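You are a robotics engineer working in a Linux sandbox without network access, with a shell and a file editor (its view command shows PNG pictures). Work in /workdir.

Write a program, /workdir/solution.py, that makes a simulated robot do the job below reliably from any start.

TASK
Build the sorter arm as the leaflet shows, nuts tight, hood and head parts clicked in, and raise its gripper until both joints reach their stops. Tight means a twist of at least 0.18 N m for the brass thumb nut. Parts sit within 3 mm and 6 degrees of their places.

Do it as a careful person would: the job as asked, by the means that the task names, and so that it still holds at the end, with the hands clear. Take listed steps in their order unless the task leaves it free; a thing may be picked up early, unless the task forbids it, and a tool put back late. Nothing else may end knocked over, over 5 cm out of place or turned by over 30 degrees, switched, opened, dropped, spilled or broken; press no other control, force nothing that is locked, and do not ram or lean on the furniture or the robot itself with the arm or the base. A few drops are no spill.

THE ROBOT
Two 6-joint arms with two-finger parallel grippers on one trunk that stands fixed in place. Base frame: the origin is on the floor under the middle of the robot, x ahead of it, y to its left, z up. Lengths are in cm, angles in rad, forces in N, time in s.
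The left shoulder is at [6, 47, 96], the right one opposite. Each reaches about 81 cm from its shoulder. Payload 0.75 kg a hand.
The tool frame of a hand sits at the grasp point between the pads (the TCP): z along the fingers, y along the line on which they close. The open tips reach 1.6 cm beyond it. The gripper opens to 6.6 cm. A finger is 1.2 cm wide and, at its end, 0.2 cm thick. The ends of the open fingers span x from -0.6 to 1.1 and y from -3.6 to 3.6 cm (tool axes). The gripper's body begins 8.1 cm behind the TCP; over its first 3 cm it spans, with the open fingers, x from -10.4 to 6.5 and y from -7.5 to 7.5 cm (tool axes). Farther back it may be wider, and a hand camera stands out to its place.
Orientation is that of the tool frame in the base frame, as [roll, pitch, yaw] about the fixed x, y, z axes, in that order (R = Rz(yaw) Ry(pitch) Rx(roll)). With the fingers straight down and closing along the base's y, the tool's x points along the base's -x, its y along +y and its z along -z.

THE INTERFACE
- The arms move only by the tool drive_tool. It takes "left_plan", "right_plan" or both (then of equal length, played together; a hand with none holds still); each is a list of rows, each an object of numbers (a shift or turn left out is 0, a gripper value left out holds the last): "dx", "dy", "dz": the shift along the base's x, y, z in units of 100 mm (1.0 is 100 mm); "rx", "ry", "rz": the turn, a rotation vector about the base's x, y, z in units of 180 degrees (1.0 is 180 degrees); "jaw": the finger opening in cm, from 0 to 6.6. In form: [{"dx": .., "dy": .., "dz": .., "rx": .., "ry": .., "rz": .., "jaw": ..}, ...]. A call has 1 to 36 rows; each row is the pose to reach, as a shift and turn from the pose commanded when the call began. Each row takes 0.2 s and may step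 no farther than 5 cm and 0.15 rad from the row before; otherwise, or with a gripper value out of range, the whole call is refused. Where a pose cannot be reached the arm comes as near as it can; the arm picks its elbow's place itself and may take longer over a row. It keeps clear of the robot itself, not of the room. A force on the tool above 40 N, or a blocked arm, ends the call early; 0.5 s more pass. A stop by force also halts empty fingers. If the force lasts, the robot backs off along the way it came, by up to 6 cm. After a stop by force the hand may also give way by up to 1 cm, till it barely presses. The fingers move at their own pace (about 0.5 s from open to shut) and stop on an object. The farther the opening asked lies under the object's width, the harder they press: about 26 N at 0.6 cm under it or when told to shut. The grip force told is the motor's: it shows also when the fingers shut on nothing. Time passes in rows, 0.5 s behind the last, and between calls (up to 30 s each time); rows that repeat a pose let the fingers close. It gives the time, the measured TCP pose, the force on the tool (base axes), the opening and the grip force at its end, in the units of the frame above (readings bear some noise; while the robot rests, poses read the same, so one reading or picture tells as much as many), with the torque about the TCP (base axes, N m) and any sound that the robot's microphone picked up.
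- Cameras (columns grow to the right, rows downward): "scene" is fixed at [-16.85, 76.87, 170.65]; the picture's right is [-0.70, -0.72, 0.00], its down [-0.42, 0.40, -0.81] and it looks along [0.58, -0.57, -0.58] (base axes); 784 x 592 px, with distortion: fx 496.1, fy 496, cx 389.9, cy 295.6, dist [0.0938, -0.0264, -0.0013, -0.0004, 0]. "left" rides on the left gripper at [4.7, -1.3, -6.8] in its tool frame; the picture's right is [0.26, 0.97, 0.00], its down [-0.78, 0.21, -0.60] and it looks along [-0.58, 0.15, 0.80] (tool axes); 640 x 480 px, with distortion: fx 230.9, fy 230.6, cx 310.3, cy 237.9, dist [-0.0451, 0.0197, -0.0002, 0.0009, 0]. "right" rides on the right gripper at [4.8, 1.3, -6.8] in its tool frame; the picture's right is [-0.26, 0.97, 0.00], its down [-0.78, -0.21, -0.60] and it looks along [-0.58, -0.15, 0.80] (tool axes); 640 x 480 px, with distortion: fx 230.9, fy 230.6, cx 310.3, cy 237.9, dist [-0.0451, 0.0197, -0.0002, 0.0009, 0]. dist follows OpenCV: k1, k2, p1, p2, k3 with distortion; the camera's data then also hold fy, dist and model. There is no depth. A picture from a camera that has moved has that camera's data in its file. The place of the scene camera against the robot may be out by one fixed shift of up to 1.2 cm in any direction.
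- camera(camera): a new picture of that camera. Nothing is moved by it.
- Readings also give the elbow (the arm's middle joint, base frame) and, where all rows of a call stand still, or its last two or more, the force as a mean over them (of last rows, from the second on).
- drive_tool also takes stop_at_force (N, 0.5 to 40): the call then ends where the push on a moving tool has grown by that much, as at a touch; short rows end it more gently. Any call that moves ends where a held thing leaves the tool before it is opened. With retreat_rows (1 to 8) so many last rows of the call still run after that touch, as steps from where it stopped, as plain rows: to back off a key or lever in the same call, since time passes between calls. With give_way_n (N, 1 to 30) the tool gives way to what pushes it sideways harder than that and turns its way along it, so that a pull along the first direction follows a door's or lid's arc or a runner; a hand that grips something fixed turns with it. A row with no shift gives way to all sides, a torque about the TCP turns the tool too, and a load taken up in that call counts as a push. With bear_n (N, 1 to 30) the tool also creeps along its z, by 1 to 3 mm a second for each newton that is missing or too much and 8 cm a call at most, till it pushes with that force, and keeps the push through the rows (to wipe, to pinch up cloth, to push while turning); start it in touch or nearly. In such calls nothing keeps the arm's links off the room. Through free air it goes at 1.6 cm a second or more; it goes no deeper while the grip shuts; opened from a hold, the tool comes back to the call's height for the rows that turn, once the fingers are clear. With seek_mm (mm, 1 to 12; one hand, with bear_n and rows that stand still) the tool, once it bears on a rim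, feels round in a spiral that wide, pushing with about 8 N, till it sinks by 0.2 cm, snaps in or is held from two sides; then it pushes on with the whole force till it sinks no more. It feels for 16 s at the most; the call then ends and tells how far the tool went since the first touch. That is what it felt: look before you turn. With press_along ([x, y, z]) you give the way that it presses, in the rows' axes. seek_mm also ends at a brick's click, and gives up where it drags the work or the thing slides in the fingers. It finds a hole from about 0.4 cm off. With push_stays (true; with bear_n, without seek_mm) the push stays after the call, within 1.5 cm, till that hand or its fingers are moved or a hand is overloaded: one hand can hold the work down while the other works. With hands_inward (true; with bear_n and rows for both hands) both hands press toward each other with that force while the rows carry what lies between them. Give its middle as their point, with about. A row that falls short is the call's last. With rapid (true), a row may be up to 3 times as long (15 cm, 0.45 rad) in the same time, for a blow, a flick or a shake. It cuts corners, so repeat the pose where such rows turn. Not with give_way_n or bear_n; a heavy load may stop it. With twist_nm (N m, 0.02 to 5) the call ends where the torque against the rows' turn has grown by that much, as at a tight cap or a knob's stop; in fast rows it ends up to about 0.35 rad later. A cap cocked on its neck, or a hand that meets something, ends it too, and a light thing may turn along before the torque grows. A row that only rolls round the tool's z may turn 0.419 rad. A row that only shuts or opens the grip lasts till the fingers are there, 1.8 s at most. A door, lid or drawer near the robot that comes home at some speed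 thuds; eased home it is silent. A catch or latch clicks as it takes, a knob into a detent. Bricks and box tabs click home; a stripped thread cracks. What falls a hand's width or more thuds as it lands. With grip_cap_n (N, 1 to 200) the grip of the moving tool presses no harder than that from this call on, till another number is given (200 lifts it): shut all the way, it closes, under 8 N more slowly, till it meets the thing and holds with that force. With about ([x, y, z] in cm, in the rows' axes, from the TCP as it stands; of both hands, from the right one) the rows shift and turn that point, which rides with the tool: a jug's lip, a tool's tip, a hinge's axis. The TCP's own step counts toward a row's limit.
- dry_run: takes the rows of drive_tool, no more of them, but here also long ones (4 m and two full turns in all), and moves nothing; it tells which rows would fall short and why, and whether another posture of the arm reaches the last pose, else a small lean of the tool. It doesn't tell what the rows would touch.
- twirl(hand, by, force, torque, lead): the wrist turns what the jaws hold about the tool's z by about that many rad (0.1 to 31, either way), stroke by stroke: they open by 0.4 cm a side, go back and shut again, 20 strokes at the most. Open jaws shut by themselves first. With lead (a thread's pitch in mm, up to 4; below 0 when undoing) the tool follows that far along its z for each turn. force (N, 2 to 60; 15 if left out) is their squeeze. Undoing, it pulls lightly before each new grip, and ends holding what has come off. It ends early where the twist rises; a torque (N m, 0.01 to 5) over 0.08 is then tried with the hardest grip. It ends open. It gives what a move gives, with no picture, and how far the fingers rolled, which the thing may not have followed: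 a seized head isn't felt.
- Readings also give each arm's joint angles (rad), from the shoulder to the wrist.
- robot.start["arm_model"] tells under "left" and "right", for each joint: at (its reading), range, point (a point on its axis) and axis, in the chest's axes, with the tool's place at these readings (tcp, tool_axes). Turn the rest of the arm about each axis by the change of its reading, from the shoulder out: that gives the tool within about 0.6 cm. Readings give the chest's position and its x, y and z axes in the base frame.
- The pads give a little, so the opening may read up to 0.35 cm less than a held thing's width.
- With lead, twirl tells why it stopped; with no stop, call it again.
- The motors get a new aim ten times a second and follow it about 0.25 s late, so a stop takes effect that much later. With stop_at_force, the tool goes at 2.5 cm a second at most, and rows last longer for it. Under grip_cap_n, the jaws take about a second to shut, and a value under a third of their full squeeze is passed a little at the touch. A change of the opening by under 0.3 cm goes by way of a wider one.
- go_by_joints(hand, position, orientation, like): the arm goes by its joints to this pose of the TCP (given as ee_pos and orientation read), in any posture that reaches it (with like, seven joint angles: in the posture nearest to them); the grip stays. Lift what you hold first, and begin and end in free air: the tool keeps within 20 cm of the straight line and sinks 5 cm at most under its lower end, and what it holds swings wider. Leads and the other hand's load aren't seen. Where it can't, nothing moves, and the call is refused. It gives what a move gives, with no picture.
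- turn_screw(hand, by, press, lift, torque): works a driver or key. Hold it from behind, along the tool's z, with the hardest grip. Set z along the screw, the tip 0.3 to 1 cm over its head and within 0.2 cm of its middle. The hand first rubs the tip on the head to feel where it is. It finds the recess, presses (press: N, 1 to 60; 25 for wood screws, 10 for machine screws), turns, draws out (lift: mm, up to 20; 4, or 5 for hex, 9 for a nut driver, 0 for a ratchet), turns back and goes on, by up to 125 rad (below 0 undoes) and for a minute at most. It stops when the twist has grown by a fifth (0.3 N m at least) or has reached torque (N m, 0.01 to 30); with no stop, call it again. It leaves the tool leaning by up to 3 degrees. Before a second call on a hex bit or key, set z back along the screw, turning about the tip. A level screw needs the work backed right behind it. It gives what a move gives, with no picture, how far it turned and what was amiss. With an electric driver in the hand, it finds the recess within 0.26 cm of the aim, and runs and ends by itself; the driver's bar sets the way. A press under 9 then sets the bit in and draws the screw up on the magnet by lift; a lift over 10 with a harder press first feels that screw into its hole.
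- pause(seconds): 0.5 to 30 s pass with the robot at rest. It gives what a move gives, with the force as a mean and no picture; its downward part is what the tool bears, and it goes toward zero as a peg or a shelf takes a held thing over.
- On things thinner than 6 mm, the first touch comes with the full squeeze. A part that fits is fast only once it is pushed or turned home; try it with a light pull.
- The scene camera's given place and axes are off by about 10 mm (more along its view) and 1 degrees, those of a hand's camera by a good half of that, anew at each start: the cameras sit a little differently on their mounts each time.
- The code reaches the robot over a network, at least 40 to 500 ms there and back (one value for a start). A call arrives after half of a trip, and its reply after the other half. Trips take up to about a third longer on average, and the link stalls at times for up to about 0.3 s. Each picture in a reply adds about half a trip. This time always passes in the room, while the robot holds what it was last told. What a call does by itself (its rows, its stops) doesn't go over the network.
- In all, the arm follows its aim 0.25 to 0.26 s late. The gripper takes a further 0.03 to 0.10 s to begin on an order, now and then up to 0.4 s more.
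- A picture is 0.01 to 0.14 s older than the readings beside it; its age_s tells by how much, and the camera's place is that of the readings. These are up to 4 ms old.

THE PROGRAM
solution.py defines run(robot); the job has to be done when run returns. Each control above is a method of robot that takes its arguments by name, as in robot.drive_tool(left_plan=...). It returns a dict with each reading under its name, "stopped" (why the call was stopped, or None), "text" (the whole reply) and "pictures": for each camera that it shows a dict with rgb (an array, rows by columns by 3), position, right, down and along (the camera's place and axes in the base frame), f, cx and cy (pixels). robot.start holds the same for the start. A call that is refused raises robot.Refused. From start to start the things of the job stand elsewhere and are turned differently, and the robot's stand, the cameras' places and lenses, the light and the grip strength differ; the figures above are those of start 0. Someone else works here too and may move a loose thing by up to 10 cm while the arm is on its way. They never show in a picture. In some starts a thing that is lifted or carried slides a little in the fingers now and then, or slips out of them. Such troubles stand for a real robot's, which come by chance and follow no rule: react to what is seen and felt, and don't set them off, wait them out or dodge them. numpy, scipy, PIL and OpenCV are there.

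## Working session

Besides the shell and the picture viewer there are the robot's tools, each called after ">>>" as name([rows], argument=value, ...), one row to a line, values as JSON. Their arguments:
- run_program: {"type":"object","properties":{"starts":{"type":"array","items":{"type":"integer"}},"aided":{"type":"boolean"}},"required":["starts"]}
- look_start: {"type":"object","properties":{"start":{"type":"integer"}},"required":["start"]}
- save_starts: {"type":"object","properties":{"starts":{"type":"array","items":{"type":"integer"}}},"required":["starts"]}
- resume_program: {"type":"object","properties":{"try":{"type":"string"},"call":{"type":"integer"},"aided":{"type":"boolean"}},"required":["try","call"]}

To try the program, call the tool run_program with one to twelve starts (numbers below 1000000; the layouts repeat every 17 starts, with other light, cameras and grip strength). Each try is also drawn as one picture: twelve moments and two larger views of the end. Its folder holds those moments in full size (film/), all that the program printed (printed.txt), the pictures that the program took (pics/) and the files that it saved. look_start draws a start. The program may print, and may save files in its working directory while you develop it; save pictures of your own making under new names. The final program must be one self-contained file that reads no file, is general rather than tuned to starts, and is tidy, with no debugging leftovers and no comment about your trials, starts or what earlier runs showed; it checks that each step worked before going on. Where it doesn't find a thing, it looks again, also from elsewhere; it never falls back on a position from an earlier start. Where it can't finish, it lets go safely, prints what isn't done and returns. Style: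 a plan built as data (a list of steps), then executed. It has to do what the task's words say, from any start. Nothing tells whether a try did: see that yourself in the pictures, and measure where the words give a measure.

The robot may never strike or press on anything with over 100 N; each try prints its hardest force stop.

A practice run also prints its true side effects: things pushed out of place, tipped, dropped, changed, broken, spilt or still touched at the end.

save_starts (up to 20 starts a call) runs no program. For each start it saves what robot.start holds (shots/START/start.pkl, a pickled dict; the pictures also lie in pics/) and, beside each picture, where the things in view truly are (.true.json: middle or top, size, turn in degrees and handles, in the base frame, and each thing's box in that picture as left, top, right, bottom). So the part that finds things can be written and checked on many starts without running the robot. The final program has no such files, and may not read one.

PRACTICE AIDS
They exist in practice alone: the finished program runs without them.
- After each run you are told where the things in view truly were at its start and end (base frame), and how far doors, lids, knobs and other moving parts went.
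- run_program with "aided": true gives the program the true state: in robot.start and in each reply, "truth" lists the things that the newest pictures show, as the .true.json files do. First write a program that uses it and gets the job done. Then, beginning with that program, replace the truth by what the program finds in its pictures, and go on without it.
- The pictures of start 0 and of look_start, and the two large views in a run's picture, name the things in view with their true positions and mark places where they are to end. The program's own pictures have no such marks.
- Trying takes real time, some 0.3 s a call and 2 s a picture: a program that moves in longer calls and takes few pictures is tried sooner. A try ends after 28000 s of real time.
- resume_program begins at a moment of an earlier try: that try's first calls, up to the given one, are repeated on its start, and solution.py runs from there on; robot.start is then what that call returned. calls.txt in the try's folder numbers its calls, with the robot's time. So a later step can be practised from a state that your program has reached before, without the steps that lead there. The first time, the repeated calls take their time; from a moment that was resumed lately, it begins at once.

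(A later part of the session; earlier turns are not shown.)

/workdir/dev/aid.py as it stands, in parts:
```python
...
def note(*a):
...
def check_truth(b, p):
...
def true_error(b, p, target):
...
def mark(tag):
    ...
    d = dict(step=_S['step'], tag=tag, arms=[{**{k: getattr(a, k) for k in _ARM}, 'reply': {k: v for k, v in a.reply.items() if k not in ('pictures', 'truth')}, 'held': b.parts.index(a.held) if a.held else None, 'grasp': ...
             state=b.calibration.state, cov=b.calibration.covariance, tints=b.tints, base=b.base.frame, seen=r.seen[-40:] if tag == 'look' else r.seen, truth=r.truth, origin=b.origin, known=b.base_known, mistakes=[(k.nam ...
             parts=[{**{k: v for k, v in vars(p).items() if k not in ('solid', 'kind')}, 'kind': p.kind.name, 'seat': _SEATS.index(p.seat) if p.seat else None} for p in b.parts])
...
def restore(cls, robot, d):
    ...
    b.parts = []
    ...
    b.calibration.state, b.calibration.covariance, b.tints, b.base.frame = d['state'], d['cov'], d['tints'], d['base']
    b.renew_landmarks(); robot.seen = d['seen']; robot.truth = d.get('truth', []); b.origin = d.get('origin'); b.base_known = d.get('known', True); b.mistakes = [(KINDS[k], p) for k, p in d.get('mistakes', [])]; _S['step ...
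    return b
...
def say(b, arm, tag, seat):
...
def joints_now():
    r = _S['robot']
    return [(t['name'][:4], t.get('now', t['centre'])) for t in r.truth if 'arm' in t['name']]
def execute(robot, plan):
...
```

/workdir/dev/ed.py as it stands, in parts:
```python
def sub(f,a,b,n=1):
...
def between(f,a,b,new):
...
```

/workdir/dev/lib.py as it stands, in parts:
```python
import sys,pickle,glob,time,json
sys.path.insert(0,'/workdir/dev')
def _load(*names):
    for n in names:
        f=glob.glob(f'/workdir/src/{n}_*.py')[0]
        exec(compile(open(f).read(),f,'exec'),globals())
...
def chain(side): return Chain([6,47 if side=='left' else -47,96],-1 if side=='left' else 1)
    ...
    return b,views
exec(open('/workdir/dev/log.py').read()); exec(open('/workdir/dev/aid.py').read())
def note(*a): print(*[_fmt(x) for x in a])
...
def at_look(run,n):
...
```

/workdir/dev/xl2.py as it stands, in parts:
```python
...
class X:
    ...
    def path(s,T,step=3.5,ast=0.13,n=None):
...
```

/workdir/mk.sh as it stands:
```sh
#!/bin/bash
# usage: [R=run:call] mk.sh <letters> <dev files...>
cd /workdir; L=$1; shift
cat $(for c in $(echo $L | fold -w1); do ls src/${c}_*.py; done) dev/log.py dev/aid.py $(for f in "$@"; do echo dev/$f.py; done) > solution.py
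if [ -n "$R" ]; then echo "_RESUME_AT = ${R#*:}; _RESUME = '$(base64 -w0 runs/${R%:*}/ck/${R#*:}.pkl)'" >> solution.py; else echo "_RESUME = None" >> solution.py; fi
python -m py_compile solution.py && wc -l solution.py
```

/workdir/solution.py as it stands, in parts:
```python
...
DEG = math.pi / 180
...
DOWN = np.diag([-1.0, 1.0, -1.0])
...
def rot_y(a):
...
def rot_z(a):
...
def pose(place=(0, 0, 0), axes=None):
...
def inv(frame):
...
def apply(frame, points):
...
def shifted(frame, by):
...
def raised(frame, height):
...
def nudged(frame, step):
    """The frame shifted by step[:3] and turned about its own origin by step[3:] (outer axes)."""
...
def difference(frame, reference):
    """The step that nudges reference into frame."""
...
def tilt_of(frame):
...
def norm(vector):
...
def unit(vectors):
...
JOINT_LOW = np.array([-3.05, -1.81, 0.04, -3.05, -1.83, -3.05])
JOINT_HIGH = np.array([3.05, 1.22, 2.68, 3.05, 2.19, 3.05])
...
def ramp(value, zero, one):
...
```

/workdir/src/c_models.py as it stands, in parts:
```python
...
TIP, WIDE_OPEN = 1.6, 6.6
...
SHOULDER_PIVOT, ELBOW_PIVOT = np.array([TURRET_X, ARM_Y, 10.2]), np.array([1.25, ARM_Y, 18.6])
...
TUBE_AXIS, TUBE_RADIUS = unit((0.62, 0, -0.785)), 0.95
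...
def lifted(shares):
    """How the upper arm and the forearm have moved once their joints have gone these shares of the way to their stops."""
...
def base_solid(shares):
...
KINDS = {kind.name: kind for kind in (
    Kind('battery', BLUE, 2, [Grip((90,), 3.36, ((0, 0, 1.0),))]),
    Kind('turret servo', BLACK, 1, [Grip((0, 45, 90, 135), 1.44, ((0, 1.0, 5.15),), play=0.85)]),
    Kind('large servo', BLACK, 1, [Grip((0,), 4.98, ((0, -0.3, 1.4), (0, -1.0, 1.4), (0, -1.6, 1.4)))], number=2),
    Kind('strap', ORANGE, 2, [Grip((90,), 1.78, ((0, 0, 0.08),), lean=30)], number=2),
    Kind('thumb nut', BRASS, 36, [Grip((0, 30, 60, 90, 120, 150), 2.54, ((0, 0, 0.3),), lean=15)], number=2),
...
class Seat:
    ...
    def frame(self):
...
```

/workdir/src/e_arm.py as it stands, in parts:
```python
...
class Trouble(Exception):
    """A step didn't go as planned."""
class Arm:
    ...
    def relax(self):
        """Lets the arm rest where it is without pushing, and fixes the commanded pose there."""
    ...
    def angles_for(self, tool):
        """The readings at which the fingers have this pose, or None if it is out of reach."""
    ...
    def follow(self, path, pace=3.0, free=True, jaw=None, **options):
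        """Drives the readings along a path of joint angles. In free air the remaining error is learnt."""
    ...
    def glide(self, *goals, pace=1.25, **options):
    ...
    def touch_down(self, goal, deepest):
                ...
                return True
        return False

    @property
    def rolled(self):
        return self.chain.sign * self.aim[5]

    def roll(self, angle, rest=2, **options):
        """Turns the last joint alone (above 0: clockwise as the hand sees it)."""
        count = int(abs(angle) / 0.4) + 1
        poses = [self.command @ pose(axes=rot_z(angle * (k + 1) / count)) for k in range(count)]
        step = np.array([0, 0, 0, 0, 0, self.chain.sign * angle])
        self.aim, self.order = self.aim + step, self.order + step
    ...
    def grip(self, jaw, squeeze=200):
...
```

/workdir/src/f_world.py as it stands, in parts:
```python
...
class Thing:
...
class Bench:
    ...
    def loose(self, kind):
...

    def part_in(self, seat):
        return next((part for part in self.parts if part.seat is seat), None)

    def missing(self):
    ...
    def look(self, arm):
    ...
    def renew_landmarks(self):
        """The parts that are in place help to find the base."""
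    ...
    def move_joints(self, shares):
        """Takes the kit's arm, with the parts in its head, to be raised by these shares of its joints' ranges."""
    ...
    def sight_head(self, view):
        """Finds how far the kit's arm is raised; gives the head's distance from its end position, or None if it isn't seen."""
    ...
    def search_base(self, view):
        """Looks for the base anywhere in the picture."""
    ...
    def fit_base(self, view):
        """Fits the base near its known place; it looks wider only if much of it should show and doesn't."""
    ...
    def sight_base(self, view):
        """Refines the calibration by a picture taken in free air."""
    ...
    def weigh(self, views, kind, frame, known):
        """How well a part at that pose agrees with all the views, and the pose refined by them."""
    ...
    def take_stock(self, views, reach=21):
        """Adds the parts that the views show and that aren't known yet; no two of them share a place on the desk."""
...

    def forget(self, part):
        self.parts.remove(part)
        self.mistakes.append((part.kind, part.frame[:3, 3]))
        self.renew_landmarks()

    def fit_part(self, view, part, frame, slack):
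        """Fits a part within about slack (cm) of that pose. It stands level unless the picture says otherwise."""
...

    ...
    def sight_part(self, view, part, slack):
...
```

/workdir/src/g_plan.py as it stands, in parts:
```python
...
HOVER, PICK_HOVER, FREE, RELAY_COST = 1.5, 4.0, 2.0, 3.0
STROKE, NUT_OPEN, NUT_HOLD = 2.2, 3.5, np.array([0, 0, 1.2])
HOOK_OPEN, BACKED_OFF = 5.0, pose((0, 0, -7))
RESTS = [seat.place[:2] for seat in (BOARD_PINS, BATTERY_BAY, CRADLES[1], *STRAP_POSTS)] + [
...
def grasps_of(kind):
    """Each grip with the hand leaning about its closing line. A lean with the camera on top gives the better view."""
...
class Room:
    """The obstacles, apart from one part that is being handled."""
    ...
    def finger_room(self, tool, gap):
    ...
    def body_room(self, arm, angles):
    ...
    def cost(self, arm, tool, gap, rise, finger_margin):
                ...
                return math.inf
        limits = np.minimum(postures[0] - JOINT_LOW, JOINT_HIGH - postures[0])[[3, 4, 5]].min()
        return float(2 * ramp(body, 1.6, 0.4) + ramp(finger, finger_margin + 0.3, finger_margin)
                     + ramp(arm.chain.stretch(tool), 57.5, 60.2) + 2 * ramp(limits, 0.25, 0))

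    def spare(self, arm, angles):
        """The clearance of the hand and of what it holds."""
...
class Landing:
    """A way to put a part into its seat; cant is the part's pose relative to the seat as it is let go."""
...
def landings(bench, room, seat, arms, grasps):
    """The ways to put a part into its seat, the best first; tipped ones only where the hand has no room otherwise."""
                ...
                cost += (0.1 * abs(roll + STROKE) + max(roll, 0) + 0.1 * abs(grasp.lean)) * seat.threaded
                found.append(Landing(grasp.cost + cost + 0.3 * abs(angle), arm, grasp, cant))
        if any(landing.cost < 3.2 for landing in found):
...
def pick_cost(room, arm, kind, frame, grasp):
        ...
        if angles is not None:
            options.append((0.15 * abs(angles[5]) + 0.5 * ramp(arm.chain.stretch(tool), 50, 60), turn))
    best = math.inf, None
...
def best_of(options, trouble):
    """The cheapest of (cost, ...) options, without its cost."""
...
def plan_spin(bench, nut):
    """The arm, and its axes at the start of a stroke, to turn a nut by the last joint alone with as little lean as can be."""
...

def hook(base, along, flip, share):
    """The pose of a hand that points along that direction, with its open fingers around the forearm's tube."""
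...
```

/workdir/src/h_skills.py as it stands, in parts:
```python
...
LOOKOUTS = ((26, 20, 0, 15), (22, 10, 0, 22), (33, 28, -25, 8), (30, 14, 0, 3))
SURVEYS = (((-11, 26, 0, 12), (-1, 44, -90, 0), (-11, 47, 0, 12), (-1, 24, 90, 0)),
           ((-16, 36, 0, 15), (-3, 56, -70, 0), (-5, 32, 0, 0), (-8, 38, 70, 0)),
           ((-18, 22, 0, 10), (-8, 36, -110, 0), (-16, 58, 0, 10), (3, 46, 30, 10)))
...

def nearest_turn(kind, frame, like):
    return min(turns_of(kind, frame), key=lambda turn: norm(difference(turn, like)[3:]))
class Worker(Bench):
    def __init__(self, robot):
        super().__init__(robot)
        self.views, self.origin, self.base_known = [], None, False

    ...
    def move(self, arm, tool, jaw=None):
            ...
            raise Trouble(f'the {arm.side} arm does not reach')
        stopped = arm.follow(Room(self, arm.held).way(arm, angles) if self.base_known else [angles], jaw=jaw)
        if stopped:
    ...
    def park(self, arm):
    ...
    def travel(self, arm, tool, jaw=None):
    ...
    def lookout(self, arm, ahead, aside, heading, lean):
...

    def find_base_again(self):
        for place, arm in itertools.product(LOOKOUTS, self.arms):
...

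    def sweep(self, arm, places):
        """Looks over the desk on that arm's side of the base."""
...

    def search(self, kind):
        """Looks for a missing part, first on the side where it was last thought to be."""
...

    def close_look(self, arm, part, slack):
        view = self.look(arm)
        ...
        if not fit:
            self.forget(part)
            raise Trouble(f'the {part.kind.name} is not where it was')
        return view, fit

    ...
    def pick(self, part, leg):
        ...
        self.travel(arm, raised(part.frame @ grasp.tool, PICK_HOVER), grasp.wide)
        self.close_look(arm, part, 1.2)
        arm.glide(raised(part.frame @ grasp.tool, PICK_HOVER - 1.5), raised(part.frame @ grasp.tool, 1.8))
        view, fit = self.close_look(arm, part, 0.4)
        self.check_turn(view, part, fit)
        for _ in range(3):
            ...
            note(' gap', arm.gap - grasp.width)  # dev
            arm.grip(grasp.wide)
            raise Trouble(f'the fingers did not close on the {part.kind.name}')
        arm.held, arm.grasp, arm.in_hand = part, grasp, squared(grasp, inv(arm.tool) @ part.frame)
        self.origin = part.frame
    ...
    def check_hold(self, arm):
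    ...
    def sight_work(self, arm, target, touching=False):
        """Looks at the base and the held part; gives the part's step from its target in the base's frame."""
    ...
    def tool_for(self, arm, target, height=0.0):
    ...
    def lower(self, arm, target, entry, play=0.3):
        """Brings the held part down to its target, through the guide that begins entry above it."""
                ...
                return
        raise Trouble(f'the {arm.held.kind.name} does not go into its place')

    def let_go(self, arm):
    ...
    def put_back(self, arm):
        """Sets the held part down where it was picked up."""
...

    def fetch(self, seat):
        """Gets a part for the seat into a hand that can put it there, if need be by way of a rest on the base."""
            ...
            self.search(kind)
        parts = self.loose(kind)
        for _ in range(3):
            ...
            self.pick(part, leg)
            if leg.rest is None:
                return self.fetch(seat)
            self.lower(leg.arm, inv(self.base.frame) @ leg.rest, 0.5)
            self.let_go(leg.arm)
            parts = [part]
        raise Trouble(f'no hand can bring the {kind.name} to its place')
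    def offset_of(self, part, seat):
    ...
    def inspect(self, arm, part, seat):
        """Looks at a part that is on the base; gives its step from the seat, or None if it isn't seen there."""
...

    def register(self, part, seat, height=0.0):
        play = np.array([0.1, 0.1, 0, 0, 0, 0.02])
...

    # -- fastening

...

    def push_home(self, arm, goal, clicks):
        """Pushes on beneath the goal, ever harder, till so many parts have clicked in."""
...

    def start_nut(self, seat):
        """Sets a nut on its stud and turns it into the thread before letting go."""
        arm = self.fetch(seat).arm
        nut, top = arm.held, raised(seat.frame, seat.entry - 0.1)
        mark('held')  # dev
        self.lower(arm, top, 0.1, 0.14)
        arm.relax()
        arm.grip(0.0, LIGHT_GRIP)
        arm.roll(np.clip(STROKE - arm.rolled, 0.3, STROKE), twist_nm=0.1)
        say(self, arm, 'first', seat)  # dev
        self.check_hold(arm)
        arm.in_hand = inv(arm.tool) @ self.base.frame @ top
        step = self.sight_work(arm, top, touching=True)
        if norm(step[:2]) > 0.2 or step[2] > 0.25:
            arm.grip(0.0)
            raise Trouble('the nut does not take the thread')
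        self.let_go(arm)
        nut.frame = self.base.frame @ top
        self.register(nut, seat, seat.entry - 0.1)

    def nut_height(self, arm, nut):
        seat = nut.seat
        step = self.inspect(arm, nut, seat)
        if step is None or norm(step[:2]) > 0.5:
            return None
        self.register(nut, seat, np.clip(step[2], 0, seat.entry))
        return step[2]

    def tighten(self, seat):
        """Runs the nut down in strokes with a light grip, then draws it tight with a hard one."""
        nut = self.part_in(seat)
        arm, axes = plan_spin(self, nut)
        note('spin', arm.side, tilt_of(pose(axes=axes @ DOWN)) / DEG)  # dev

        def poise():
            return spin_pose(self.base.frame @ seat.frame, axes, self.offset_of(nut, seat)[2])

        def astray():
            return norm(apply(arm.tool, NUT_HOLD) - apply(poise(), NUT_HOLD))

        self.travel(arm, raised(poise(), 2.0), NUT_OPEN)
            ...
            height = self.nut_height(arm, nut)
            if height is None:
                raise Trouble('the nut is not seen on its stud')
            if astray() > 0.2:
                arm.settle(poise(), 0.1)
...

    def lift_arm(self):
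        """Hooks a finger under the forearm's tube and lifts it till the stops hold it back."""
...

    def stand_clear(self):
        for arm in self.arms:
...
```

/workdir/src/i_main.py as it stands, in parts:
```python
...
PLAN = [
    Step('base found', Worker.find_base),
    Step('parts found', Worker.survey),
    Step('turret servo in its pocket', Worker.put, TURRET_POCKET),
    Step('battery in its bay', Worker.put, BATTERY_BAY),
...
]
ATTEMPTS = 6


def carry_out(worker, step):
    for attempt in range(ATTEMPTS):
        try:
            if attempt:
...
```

```bash
cd /workdir; cat > /tmp/e2.py <<'EOF'
import sys; sys.path.insert(0,'/workdir/dev')
from ed import *
B,C,E,F,G,H,I=['/workdir/src/'+n for n in ('b_solid.py','c_models.py','e_arm.py','f_world.py','g_plan.py','h_skills.py','i_main.py')]
# planner
sub(G,'''        limits = np.minimum(postures[0] - JOINT_LOW, JOINT_HIGH - postures[0])[[3, 4, 5]].min()
        return float(2 * ramp(body, 1.6, 0.4) + ramp(finger, finger_margin + 0.3, finger_margin)
                     + ramp(arm.chain.stretch(tool), 57.5, 60.2) + 2 * ramp(limits, 0.25, 0))''','''        limits = np.minimum(postures[0] - JOINT_LOW, JOINT_HIGH - postures[0])[[3, 4, 5]].min()
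        stretch = max(map(arm.chain.stretch, tools))
        return float(2 * ramp(body, 1.6, 0.4) + ramp(finger, finger_margin + 0.3, finger_margin)
                     + ramp(stretch, 57.5, 60.2) + 1.5 * ramp(stretch, 59.6, 60.2) + 2 * ramp(limits, 0.25, 0))''')
sub(G,'''                found.append(Landing(grasp.cost + cost + 0.3 * abs(angle), arm, grasp, cant))''','''                cost += sum(failed is arm and abs(line @ grasp.tool[:3, 1] - 1) < 0.1 for failed, line in bench.setbacks)
                found.append(Landing(grasp.cost + cost + 0.3 * abs(angle), arm, grasp, cant))''')
sub(G,'''0.15 * abs(angles[5]) + 0.5 * ramp(arm.chain.stretch(tool), 50, 60), turn))''','''0.15 * abs(angles[5]) + 0.5 * ramp(arm.chain.stretch(tool), 50, 60) + 5 * abs(tool[2, 1]), turn))''')
between(G,'def hook(',None,'''def hook(base, along, flip, shares, bearing=False):
    """The pose of a hand that points along that direction, with its open fingers around the forearm's tube:
    with the tube in the middle between them, or bearing on the lower one."""
    def across(forearm):
        return flip * unit(np.cross(along, base[:3, :3] @ forearm[:3, :3] @ TUBE_AXIS))
    forearm = lifted(shares)[1]
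    line = across(forearm)
    aside = bearing * np.sign(across(lifted(1)[1])[2]) * (HOOK_OPEN / 2 - TUBE_RADIUS)
    return pose(apply(base @ forearm, ELBOW_PIVOT + HOOK_LEVER * TUBE_AXIS) + 0.6 * along + aside * line, np.c_[np.cross(line, along), line, along])


def plan_lift(bench):
    """The arm, its direction and which way up it is, to lift the forearm from the side."""
    room, base, options = Room(bench), bench.base.frame, []
    for arm, side, swing, dip, flip in itertools.product(bench.arms, (90, -90), (0, 15, -15), (5, 15, 25), (1, -1)):
        along = base[:3, :3] @ rot_z((side + swing) * DEG) @ rot_y(dip * DEG)[:, 0]
        tools = [hook(base, along, flip, shares) for shares in np.linspace(bench.shares, 1, 5)]
        tools += [shifted(tools[-1], 5 * base[:3, :3] @ STOPWARD)]
        postures = [arm.angles_for(tool) for tool in [tools[0] @ BACKED_OFF, *tools, tools[4] @ BACKED_OFF]]
        if all(angles is not None for angles in postures) and np.abs(np.diff(postures, axis=0)).max() < 0.9:
            body = min(room.body_room(arm, angles) for angles in postures[:2])
            limits = min(np.minimum(angles - JOINT_LOW, JOINT_HIGH - angles).min() for angles in postures)
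            if body > 0.8 and room.finger_room(tools[0], HOOK_OPEN) > 0.4:
                cost = (dip + abs(swing)) / 30 + 2 * ramp(body, 2.5, 0.8) + 2 * ramp(limits, 0.3, 0) + 2 * (tools[0][2, 0] < 0)
                options.append((cost + ramp(max(map(arm.chain.stretch, tools)), 48, 60), arm, along, flip))
    return best_of(options, 'no hand reaches the forearm')
''')
sub(G,'HOOK_OPEN, BACKED_OFF = 5.0, pose((0, 0, -7))','HOOK_OPEN, HOOK_LEVER, BACKED_OFF, STOPWARD = 5.0, 8.0, pose((0, 0, -7)), unit((-0.5, 0, 0.87))')
# skills
sub(H,'''        self.views, self.origin, self.base_known = [], None, False''','''        self.views, self.origin, self.lost_at, self.base_known = [], None, None, False''')
sub(H,'''        stopped = arm.follow(Room(self, arm.held).way''','''        stopped = arm.follow(Room(self, arm.held).way''')
between(H,'    def find_base_again','    def sweep','''    def can_look_from(self, arm, tool):
        return Room(self, arm.held).spare(arm, arm.angles_for(tool)) > 1.5

    def find_base_again(self):
        for place, arm in itertools.product(LOOKOUTS, self.arms):
            if not arm.held and self.can_look_from(arm, self.lookout(arm, *place)):
                self.travel(arm, self.lookout(arm, *place), WIDE_OPEN)
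                view = self.look(arm)
                fit = self.fit_base(view)
                if self.sight_base(view) if fit and fit.score > 0.55 else self.search_base(view):
                    return
        raise Trouble('the base is not to be seen')

''')
between(H,'    def search(','    def close_look','''    def search_seat(self, seat):
        """Looks whether a part that was lost lies in its seat."""
        kind = KINDS[seat.kind]
        for landing in landings(self, Room(self), seat, self.arms, grasps_of(kind))[:1]:
            arm, part = landing.arm, Thing(kind.solid, self.base.frame @ seat.frame, kind)
            self.parts.append(part)
            self.travel(arm, raised(part.frame @ landing.cant @ landing.grasp.tool, seat.entry + HOVER), landing.grasp.wide)
            view = self.look(arm)
            self.sight_base(view)
            fit = self.sight_part(view, part, 1.2)
            note(' in seat?', fit and fit.merit, self.offset_of(part, seat), true_error(self, part, seat.frame))  # dev
            if not fit or fit.merit < 0.45:
                self.parts.remove(part)
            elif sits(self.offset_of(part, seat), seat):
                self.register(part, seat)

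    def search(self, seat):
        """Looks for a missing part, first where it was lost."""
        kind, lost_at, self.lost_at = KINDS[seat.kind], self.lost_at, None
        if lost_at is not None and norm((lost_at - apply(self.base.frame, seat.place))[:2]) < 6:
            self.search_seat(seat)
        arms = self.arms[::-1] if lost_at is not None and lost_at[1] < self.base.frame[1, 3] else self.arms
        views = {arm: [] for arm in arms}
        for places, arm in itertools.product(SURVEYS, arms):
            if kind in self.missing():
                self.park(self.arms[arm is self.arms[0]])
                views[arm] += self.sweep(arm, places)
                for part in [part for part in self.parts if not part.seat]:
                    if self.weigh(views[arm], part.kind, part.frame, [self.base])[0] < 0.25:
                        self.parts.remove(part)
                self.take_stock(views[arm], 28)
                note('stock', len(self.parts), *[p.kind.name for p in self.parts if check_truth(self, p) > 1.5])  # dev
        if not self.loose(kind) and not self.part_in(seat):
            raise Trouble(f'the {kind.name} is not to be seen')

    def lose(self, part, trouble):
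        self.parts.remove(part)
        self.lost_at = part.frame[:3, 3]
        self.renew_landmarks()
        raise Trouble(f'the {part.kind.name} {trouble}')

''')
sub(H,'''            self.forget(part)
            raise Trouble(f'the {part.kind.name} is not where it was')
''','''            self.mistakes.append((part.kind, part.frame[:3, 3]))
            self.lose(part, 'is not where it was')
''')
between(F,'    def forget(','    def fit_part','')
sub(H,'''        self.close_look(arm, part, 1.2)
''','''        self.close_look(arm, part, 1.2)
        if tilt_of(inv(leg.frame) @ part.frame) > 10 * DEG:
            raise Trouble(f'the {part.kind.name} lies tilted')
''')
sub(H,'''            arm.grip(grasp.wide)
            raise Trouble(f'the fingers did not close on the {part.kind.name}')''','''            arm.grip(grasp.wide)
            self.setbacks.append((arm, grasp.tool[:3, 1]))
            raise Trouble(f'the fingers did not close on the {part.kind.name}')''')
sub(H,'''            self.parts.remove(part)
            raise Trouble(f'the {part.kind.name} slipped out of the fingers')''','''            self.lose(part, 'slipped out of the fingers')''')
sub(H,'''        raise Trouble(f'the {arm.held.kind.name} does not go into its place')''','''        self.setbacks.append((arm, arm.grasp.tool[:3, 1]))
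        raise Trouble(f'the {arm.held.kind.name} does not go into its place')''')
between(H,'    def fetch(','        parts = self.loose(kind)','''    def is_filled(self, seat):
        """Whether a part sits there, once any missing part of that kind has been looked for."""
        if not self.part_in(seat) and KINDS[seat.kind] in self.missing():
            self.search(seat)
        return self.part_in(seat) is not None

    def fetch(self, seat):
        """Gets a part for the seat into a hand that can put it there, if need be by way of a rest on the base."""
        kind = KINDS[seat.kind]
        for arm in self.arms:
            if arm.held:
                options = landings(self, Room(self, arm.held), seat, [arm], [replace(arm.grasp, tool=inv(arm.in_hand))])
                if options and len(self.setbacks) < 2:
                    return options[0]
                self.put_back(arm)
''')
sub(H,'''            if leg.rest is None:
                return self.fetch(seat)
''','''            if leg.rest is None:
                return self.landing_for(leg.arm, seat)
''')
sub(H,'''                options = landings(self, Room(self, arm.held), seat, [arm], [replace(arm.grasp, tool=inv(arm.in_hand))])
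                if options and len(self.setbacks) < 2:
                    return options[0]
                self.put_back(arm)
''','''                if self.landings_for(arm, seat) and len(self.setbacks) < 2:
                    return self.landings_for(arm, seat)[0]
                self.put_back(arm)
''')
sub(H,'''            if leg.rest is None:
                return self.landing_for(leg.arm, seat)
            self.lower(leg.arm, inv(self.base.frame) @ leg.rest, 0.5)
            self.let_go(leg.arm)
''','''            if leg.rest is not None:
                self.lower(leg.arm, inv(self.base.frame) @ leg.rest, 0.5)
                self.let_go(leg.arm)
            elif self.landings_for(leg.arm, seat):
                return self.landings_for(leg.arm, seat)[0]
            else:
                self.setbacks.append((leg.arm, leg.grasp.tool[:3, 1]))
                self.put_back(leg.arm)
''')
sub(H,'''    def fetch(''','''    def landings_for(self, arm, seat):
        """The ways into the seat with the part held as it is."""
        return landings(self, Room(self, arm.held), seat, [arm], [replace(arm.grasp, tool=inv(arm.in_hand))])

    def fetch(''')
between(H,'    def register(','    # -- fastening','''    def register(self, part, seat):
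        """Notes the part as being in its seat, where its guides leave it little play."""
        play = np.array([0.1, 0.1, 0, 0, 0, 0.02])
        step = np.clip(self.offset_of(part, seat), -play, play + (0, 0, seat.entry * seat.threaded, 0, 0, 0))
        part.frame, part.seat = self.base.frame @ nudged(seat.frame, step), seat
        self.renew_landmarks()

    def put(self, seat):
        if self.is_filled(seat):
            return
        landing = self.fetch(seat)
        arm, part = landing.arm, landing.arm.held
        mark('held')  # dev
        clicks = self.clicks + 1
        self.lower(arm, seat.frame @ landing.cant, seat.entry)
        if seat.clicks and not tilt_of(landing.cant):
            self.push_home(arm, self.tool_for(arm, seat.frame), clicks)
        self.let_go(arm)
        part.frame = self.base.frame @ seat.frame
        step = self.inspect(arm, part, seat)
        if step is None:
            self.lose(part, 'is not seen in its place')
        if not sits(step, seat):
            raise Trouble(f'the {seat.kind} does not sit in its place')
        self.register(part, seat)

''')
between(H,'    def part_in(','    def push_home','')
sub(H,'''def nearest_turn(''','''def sits(step, seat):
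    """Whether a part with that step from its seat is in it."""
    return norm(step[:2]) < 0.3 and step[2] < 0.45 + seat.entry * seat.threaded and norm(step[3:]) < 6 * DEG


def nearest_turn(''')
between(H,'    def start_nut(','        def poise','''    def start_nut(self, seat):
        """Sets a nut on its stud and turns it, pressing lightly, till it withstands a light pull."""
        if self.is_filled(seat):
            return
        arm = self.fetch(seat).arm
        nut, top = arm.held, raised(seat.frame, seat.entry - 0.1)
        mark('held')  # dev
        self.lower(arm, top, 0.1, 0.19)
        say(self, arm, 'on', seat)  # dev
        while arm.rolled < STROKE - 0.3 and apply(inv(self.base.frame @ seat.frame) @ arm.tool, NUT_HOLD)[2] > 0.85:
            stopped = arm.roll(min(STROKE / 2, STROKE - arm.rolled), twist_nm=0.15)
            say(self, arm, 'first', seat)  # dev
            if stopped:
                break
        self.check_hold(arm)
        arm.in_hand = inv(arm.tool) @ self.base.frame @ top
        self.sight_work(arm, top, touching=True)
        arm.relax()
        say(self, arm, 'relaxed', seat)  # dev
        arm.glide(raised(arm.tool, 0.6), pace=0.6, free=False)
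        say(self, arm, 'pulled', seat)  # dev
        step = self.sight_work(arm, top, touching=True)
        if norm(step[:2]) > 0.25 or step[2] > 0.2:
            raise Trouble('the nut does not take the thread')
        self.let_go(arm)
        nut.frame = self.base.frame @ top
        self.register(nut, seat)

    def nut_height(self, arm, nut):
        step = self.inspect(arm, nut, nut.seat)
        if step is None or norm(step[:2]) > 0.5:
            self.lose(nut, 'is not seen on its stud')
        self.register(nut, nut.seat)
        return step[2]

    def tighten(self, seat):
        """Runs the nut down in strokes with a light grip, then draws it tight with a hard one."""
        self.start_nut(seat)
        nut = self.part_in(seat)
        arm, axes = plan_spin(self, nut)
        note('spin', arm.side, tilt_of(pose(axes=axes @ DOWN)) / DEG)  # dev

''')
sub(H,'''            if height is None:
                raise Trouble('the nut is not seen on its stud')
''','')
between(H,'    def lift_arm(','    def stand_clear','''    def push_to_stops(self, arm, end, firmness):
        """Pushes on beyond the end of the lift, till the hand has come no farther in so many steps."""
        stalls = 0
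        for distance in np.arange(0.4, 4.9, 0.4):
            before = arm.tool
            stopped = arm.glide(shifted(end, distance * self.base.frame[:3, :3] @ STOPWARD), pace=0.6, free=False)
            stalls = stalls + 1 if norm(difference(arm.tool, before)[:3]) < 0.1 else 0
            self.look(arm)  # dev
            note(' over', distance, arm.force, difference(inv(self.base.frame) @ arm.tool, inv(self.base.frame) @ end), joints_now())  # dev
            if stopped or stalls >= firmness and distance > 2:
                break

    def lift_arm(self):
        """Hooks a finger under the forearm's tube and lifts it till the stops hold it back."""
        arm, along, flip = plan_lift(self)
        note('lift', arm.side, along, flip)  # dev

        def tool(shares, bearing=False):
            return hook(self.base.frame, along, flip, shares, bearing)

        for backing in (BACKED_OFF, pose((0, 0, -4))):
            self.travel(arm, tool(self.shares) @ backing, HOOK_OPEN)
            view = self.look(arm)
            self.sight_base(view)
            self.sight_head(view)
        mark('side')  # dev
        if arm.glide(tool(self.shares) @ backing, tool(self.shares)):
            raise Trouble('the fingers do not get around the forearm')
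        stopped = arm.glide(*(tool(shares, True) for shares in np.linspace(self.shares, 1, 11)), pace=0.8, free=False)
        if stopped:
            self.sight_head(self.look(arm))
        else:
            self.push_to_stops(arm, tool(1, True), 3 + 2 * len(self.setbacks))
            self.move_joints(np.ones(2))
        arm.glide(tool(self.shares), tool(self.shares) @ BACKED_OFF)
        distance = self.sight_head(self.look(arm))
        if distance is None or distance > 0.6:
            self.setbacks.append((arm, along))
            raise Trouble('the head is not seen at the top')

    # -- after trouble

    def recover(self):
        """Makes sure of what the hands hold and of where the base is."""
        for arm in self.arms:
            self.check_hold(arm)
        if self.base_known:
            for arm in self.arms:
                view = self.look(arm)
                fit = self.fit_base(view)
                if fit and fit.score > 0.6 and fit.found > 60 and norm(difference(view.eye @ fit.frame, self.base.frame)[:2]) < 0.5:
                    return
            self.find_base_again()

''')
sub(I,'''def carry_out(worker, step):
''','''def carry_out(worker, step):
    worker.setbacks.clear()
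''')
sub(I,'ATTEMPTS = 6','ATTEMPTS = 8')
sub(I,'''    return False''','''    return False


def run(robot):
    worker = Worker(robot)
    for number, step in enumerate(PLAN):
        if not carry_out(worker, step):
            carry_out(worker, PLAN[-1])
            print('Not done:', ', '.join(step.goal for step in PLAN[number:-1]) or step.goal)
            return
    print('The sorter arm is built and raised.')''')
A='/workdir/dev/aid.py'
sub(A,"origin=b.origin,","origin=b.origin, lost_at=b.lost_at, shares=b.shares,")
sub(A,"    b.renew_landmarks(); robot.seen","    b.lost_at = d.get('lost_at'); b.shares = d.get('shares', np.zeros(2)); b.base.solid = base_solid(b.shares)\n    b.renew_landmarks(); robot.seen")
sub(A,"    return [(t['name'][:4], t.get('now', t['centre'])) for t in r.truth if 'arm' in t['name']]","    return ' '.join(f\"{t['name'][:4]} {t.get('now', t['centre'])}\" for t in r.truth if t['name'] in ('forearm', 'upper arm', 'sorter arm base'))")
EOF
python /tmp/e2.py; printf '\n\ndef run(robot):\n    execute(robot, PLAN)\n' > dev/full.py; ./mk.sh abcdefghi full; python -m pyflakes solution.py 2>&1 | head; cat dev/t9.py
```

```text
2282 solution.py
python3.13: No module named pyflakes
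from t6 import *
ORDER=[TURRET_POCKET,BATTERY_BAY]+SEATS[2:]
for n in map(int,sys.argv[1:]):
    b=bench_of(n); t0=time.time(); print(n,end=' ')
    for seat in ORDER:
        k=KINDS[seat.kind]; P=b.loose(k); s=seat.kind[:2]+seat.kind[-2:]
        if not P: print(s,'absent',end=' | '); continue
        p=P[0]
        try:
            for i in range(3):
                t=time.time(); l,p=best_of([(l.cost,l,p) for l,p in [(plan_leg(b,p,seat),p) for p in P]],'none'); P=[p]; s+=f' {l.arm.side[0]}{describe(l.grasp)}={l.cost:.1f}'+(f'[{time.time()-t:.0f}s]' if time.time()-t>8 else '')
                if l.rest is None: break
                p.frame=l.rest; r=inv(b.base.frame)@l.rest; s+=f'>({r[0,3]:.0f},{r[1,3]:.0f})'
            p.frame=b.base.frame@seat.frame; p.seat=seat
            if seat.threaded: a,ax=plan_spin(b,p); s+=f' spin {a.side[0]}{tilt_of(pose(axes=ax@DOWN))/DEG:.0f}'
            if seat.clicks: a,g=plan_press(b,p); s+=f' press {a.side[0]}{tilt_of(g@pose(axes=DOWN))/DEG:.0f}'
        except Trouble as e: s+=' FAIL '+str(e)
        print(s,end=' | '); p.frame=b.base.frame@seat.frame; p.seat=seat
    try:
        a,al,fl=plan_lift(b); T=hook(b.base.frame,al,fl,0); print('lift',a.side[0],al,'cam up' if T[2,0]>0 else 'cam down',a.angles_for(T),end=' ')
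    except Trouble as e: print('FAIL',e)
    print(f'{time.time()-t0:.0f}s')
```

```bash
cd /workdir/dev; cat > t11.py <<'EOF'
from lib import *
for n,sh in ((315,(0,0)),(327,(0,0)),(335,(0,0)),(349,(1,1)),(353,(1,1))):
    b,v=at_look('019_start16',n); b.move_joints(np.array(sh,float)); t=time.time(); print(n,b.sight_head(v),time.time()-t)
EOF
python t11.py; (python t9.py 0 1 2 5 15 > /tmp/o1 &  python t9.py 11 12 13 16 > /tmp/o2; wait); cat /tmp/o1 /tmp/o2
```

```text
 head 0.72 116.79 [0.00 0.00] [3.75 -17.56 7.71] sort [36.5, 6.1, 81.4] fore -0.0 uppe -0.0
315 17.955211625337498 0.13546419143676758
 head 0.76 163.30 [6.00 1.88] [3.86 -14.83 6.56] sort [36.5, 6.1, 81.4] fore 1.8 uppe 6.3
327 15.3273002645406 0.6675441265106201
 head 0.67 158.98 [21.00 11.25] [2.77 -6.70 3.12] sort [36.5, 6.1, 81.4] fore 12.2 uppe 20.3
335 7.25284295136406 0.705089807510376
 head 0.43 117.07 [27.75 25.00] [0.67 -0.55 0.33] sort [36.5, 6.1, 81.4] fore 25.0 uppe 28.5
349 0.8666070636942093 0.5575594902038574
 head 0.47 76.80 [28.50 25.00] [0.43 -0.49 0.19] sort [36.5, 6.1, 81.4] fore 25.0 uppe 28.6
353 0.6532419782643512 0.5131759643554688
0 tuvo r-90/-20=4.3>(12,-6) l-0/20=1.3 | bary r-0/-10=2.3 | lavo l90/-3=2.1 | lavo l90/3=0.7 | stap l-0/20=1.5 | stap l-0/0=1.2 | thut l-0/0=0.3 spin l0 | thut l-0/0=0.3 spin l0 | serd r180/20=4.6>(12,-6) l90/25=1.4 | hood r180/30=4.8 press l20 | wrvo r90/40=2.2 press r30 | wrra r180/30=2.5 press r30 | claw r180/30=1.6 press r20 | lift l [ 0.97  0.   -0.26] cam up [ 0.99  0.86  1.36 -1.71  0.95 -0.27] 11s
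1 tuvo r-90/-10=4.2>(12,-6) l135/-30=1.8 | bary r-0/-3=1.6 | lavo l-90/10=3.6 | lavo l90/3=0.7 | stap l-0/30=1.9 | stap l-0/0=1.1 | thut l30/3=1.2 spin l3 | thut l-0/0=0.2 spin l0 | serd r90/35=1.6 | hood r180/30=4.7 press l20 | wrvo r90/40=1.9 press r20 | wrra r180/25=0.9 press r20 | claw r180/15=1.1 press r10 | lift l [ 0.97  0.   -0.26] cam up [ 1.04  0.99  1.08 -1.58  0.98 -0.45] 10s
2 tuvo r-135/-20=3.2>(-9,-5) l135/0=0.2 | bary r-0/-3=1.7 | lavo l-90/6=3.4 | lavo l90/3=0.8 | stap l-0/20=1.4 | stap l-0/0=1.0 | thut l-0/0=0.5 spin l0 | thut l-0/0=0.0 spin l0 | serd r90/25=1.1 | hood r180/30=4.6 press r20 | wrvo r180/3=1.1 press r0 | wrra r-0/0=0.1 press r0 | claw r-0/0=0.6 press r0 | lift r [ 0.93  0.25 -0.26] cam up [ 1.01  0.58  1.97 -2.16  0.92 -1.15] 10s
5 tuvo r-90/-20=4.7>(2,-6) l180/-25=1.5 | bary r-0/-3=1.5 | lavo l-90/15=6.0 | lavo l90/3=0.7 | stap l-0/30=2.8 | stap l-0/0=1.1 | thut l-120/-10=2.2 spin l10 | thut l-0/0=0.0 spin l0 | serd r-0/0=3.2>(12,-6) r90/25=1.0 | hood r180/30=4.6 press r20 | wrvo r180/20=1.7 press r10 | wrra r180/15=0.6 press r10 | claw r-0/-3=0.8 press r10 | lift r [ 0.93  0.25 -0.26] cam down [ 0.92  0.76  1.58 -2.1   0.75  1.8 ] 9s
15 tuvo r-0/0=0.0 | bary r180/40=7.7>(8,7) l180/25=4.1 | lavo l-90/0=0.7 | lavo l90/0=3.0>(-9,7) r-90/0=0.9 | stap l-0/0=1.0 | stap l180/10=2.0 | thut l180/3=1.1 spin r0 | thut l90/0=6.5[15s]>(-9,7) r180/0=1.0 spin r0 | serd r-90/0=6.7>(-9,7) l90/20=2.0 | hood r-0/30=8.0[9s]>(8,7) l180/30=4.6 press l10 | wrvo r90/0=3.0>(-9,7) l-0/0=1.4 press l0 | wrra r180/0=2.3>(-9,7) l180/0=0.4 press l0 | claw r180/0=6.5>(-9,7) l-0/0=1.5 press l0 | lift l [ 0.9  -0.36 -0.26] cam up [ 1.18  0.45  2.27 -2.21  1.03 -0.99] 53s
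11 tuvo r-90/-20=4.6>(2,-6) l180/-25=1.5 | bary r-0/-3=1.7 | lavo l-90/15=5.8 | lavo l-90/0=0.9 | stap l-0/30=2.7 | stap l-0/0=1.2 | thut l30/10=2.2 spin l9 | thut l-0/0=0.1 spin l0 | serd r-0/0=3.3>(12,-6) r90/25=1.0 | hood r180/30=4.6 press r20 | wrvo r180/15=1.8 press r10 | wrra r180/15=0.6 press r10 | claw absent | lift r [ 0.93  0.25 -0.26] cam down [ 0.92  0.76  1.58 -2.1   0.75  1.79] 9s
12 tuvo r-135/-20=3.2>(-9,-5) l135/0=0.2 | bary r-0/-3=1.6 | lavo l-90/10=2.7 | lavo l90/3=0.8 | stap l-0/15=1.3 | stap l-0/0=1.0 | thut l-0/0=0.1 spin l0 | thut l-0/0=0.1 spin l0 | serd r90/20=0.9 | hood r180/30=4.7 press r20 | wrvo r-0/0=1.2 press r0 | wrra r180/0=0.2 press r0 | claw r-0/0=0.9 press r0 | lift r [ 0.93  0.25 -0.26] cam up [ 1.05  0.55  2.03 -2.14  0.95 -1.12] 11s
13 tuvo l-90/-30=2.8 | bary r-0/-3=1.6 | lavo l90/3=0.7 | lavo l90/3=0.8 | stap l-0/0=1.0 | stap l-0/0=1.0 | thut l-0/0=0.1 spin l0 | thut l-0/-3=0.7 spin l0 | serd r-0/0=3.0>(12,-6) l90/25=1.1 | hood r180/30=4.7 press l20 | wrvo r180/15=1.6 press r10 | wrra r-0/-10=0.4 press r10 | claw r180/0=0.7 press r0 | lift l [ 0.97  0.   -0.26] cam up [ 1.17  0.74  1.62 -1.66  1.11 -0.13] 11s
16 tuvo r-0/0=2.4>(12,-6) l90/-3=0.5 | bary r-0/-3=1.7 | lavo l90/3=0.7 | lavo l90/3=0.9 | stap l-0/0=1.0 | stap l-0/0=1.0 | thut l-0/0=0.0 spin l0 | thut l-0/6=0.7 spin l0 | serd r90/25=1.0 | hood r180/30=4.5 press l20 | wrvo r-0/0=1.3 press r0 | wrra r-0/0=0.2 press r0 | claw r-0/0=0.8 press r0 | lift l [ 0.97  0.   -0.26] cam up [ 1.31  0.81  1.46 -1.53  1.2  -0.23] 14s
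```

```bash
cd /workdir; df -h . | tail -1; du -sh runs runs/019_start16 runs/019_start16/*; ./mk.sh abcdefghi full
```

```text
/dev/vda        252G  2.6G   79G   4% /
1.1G	runs
2282 solution.py
```

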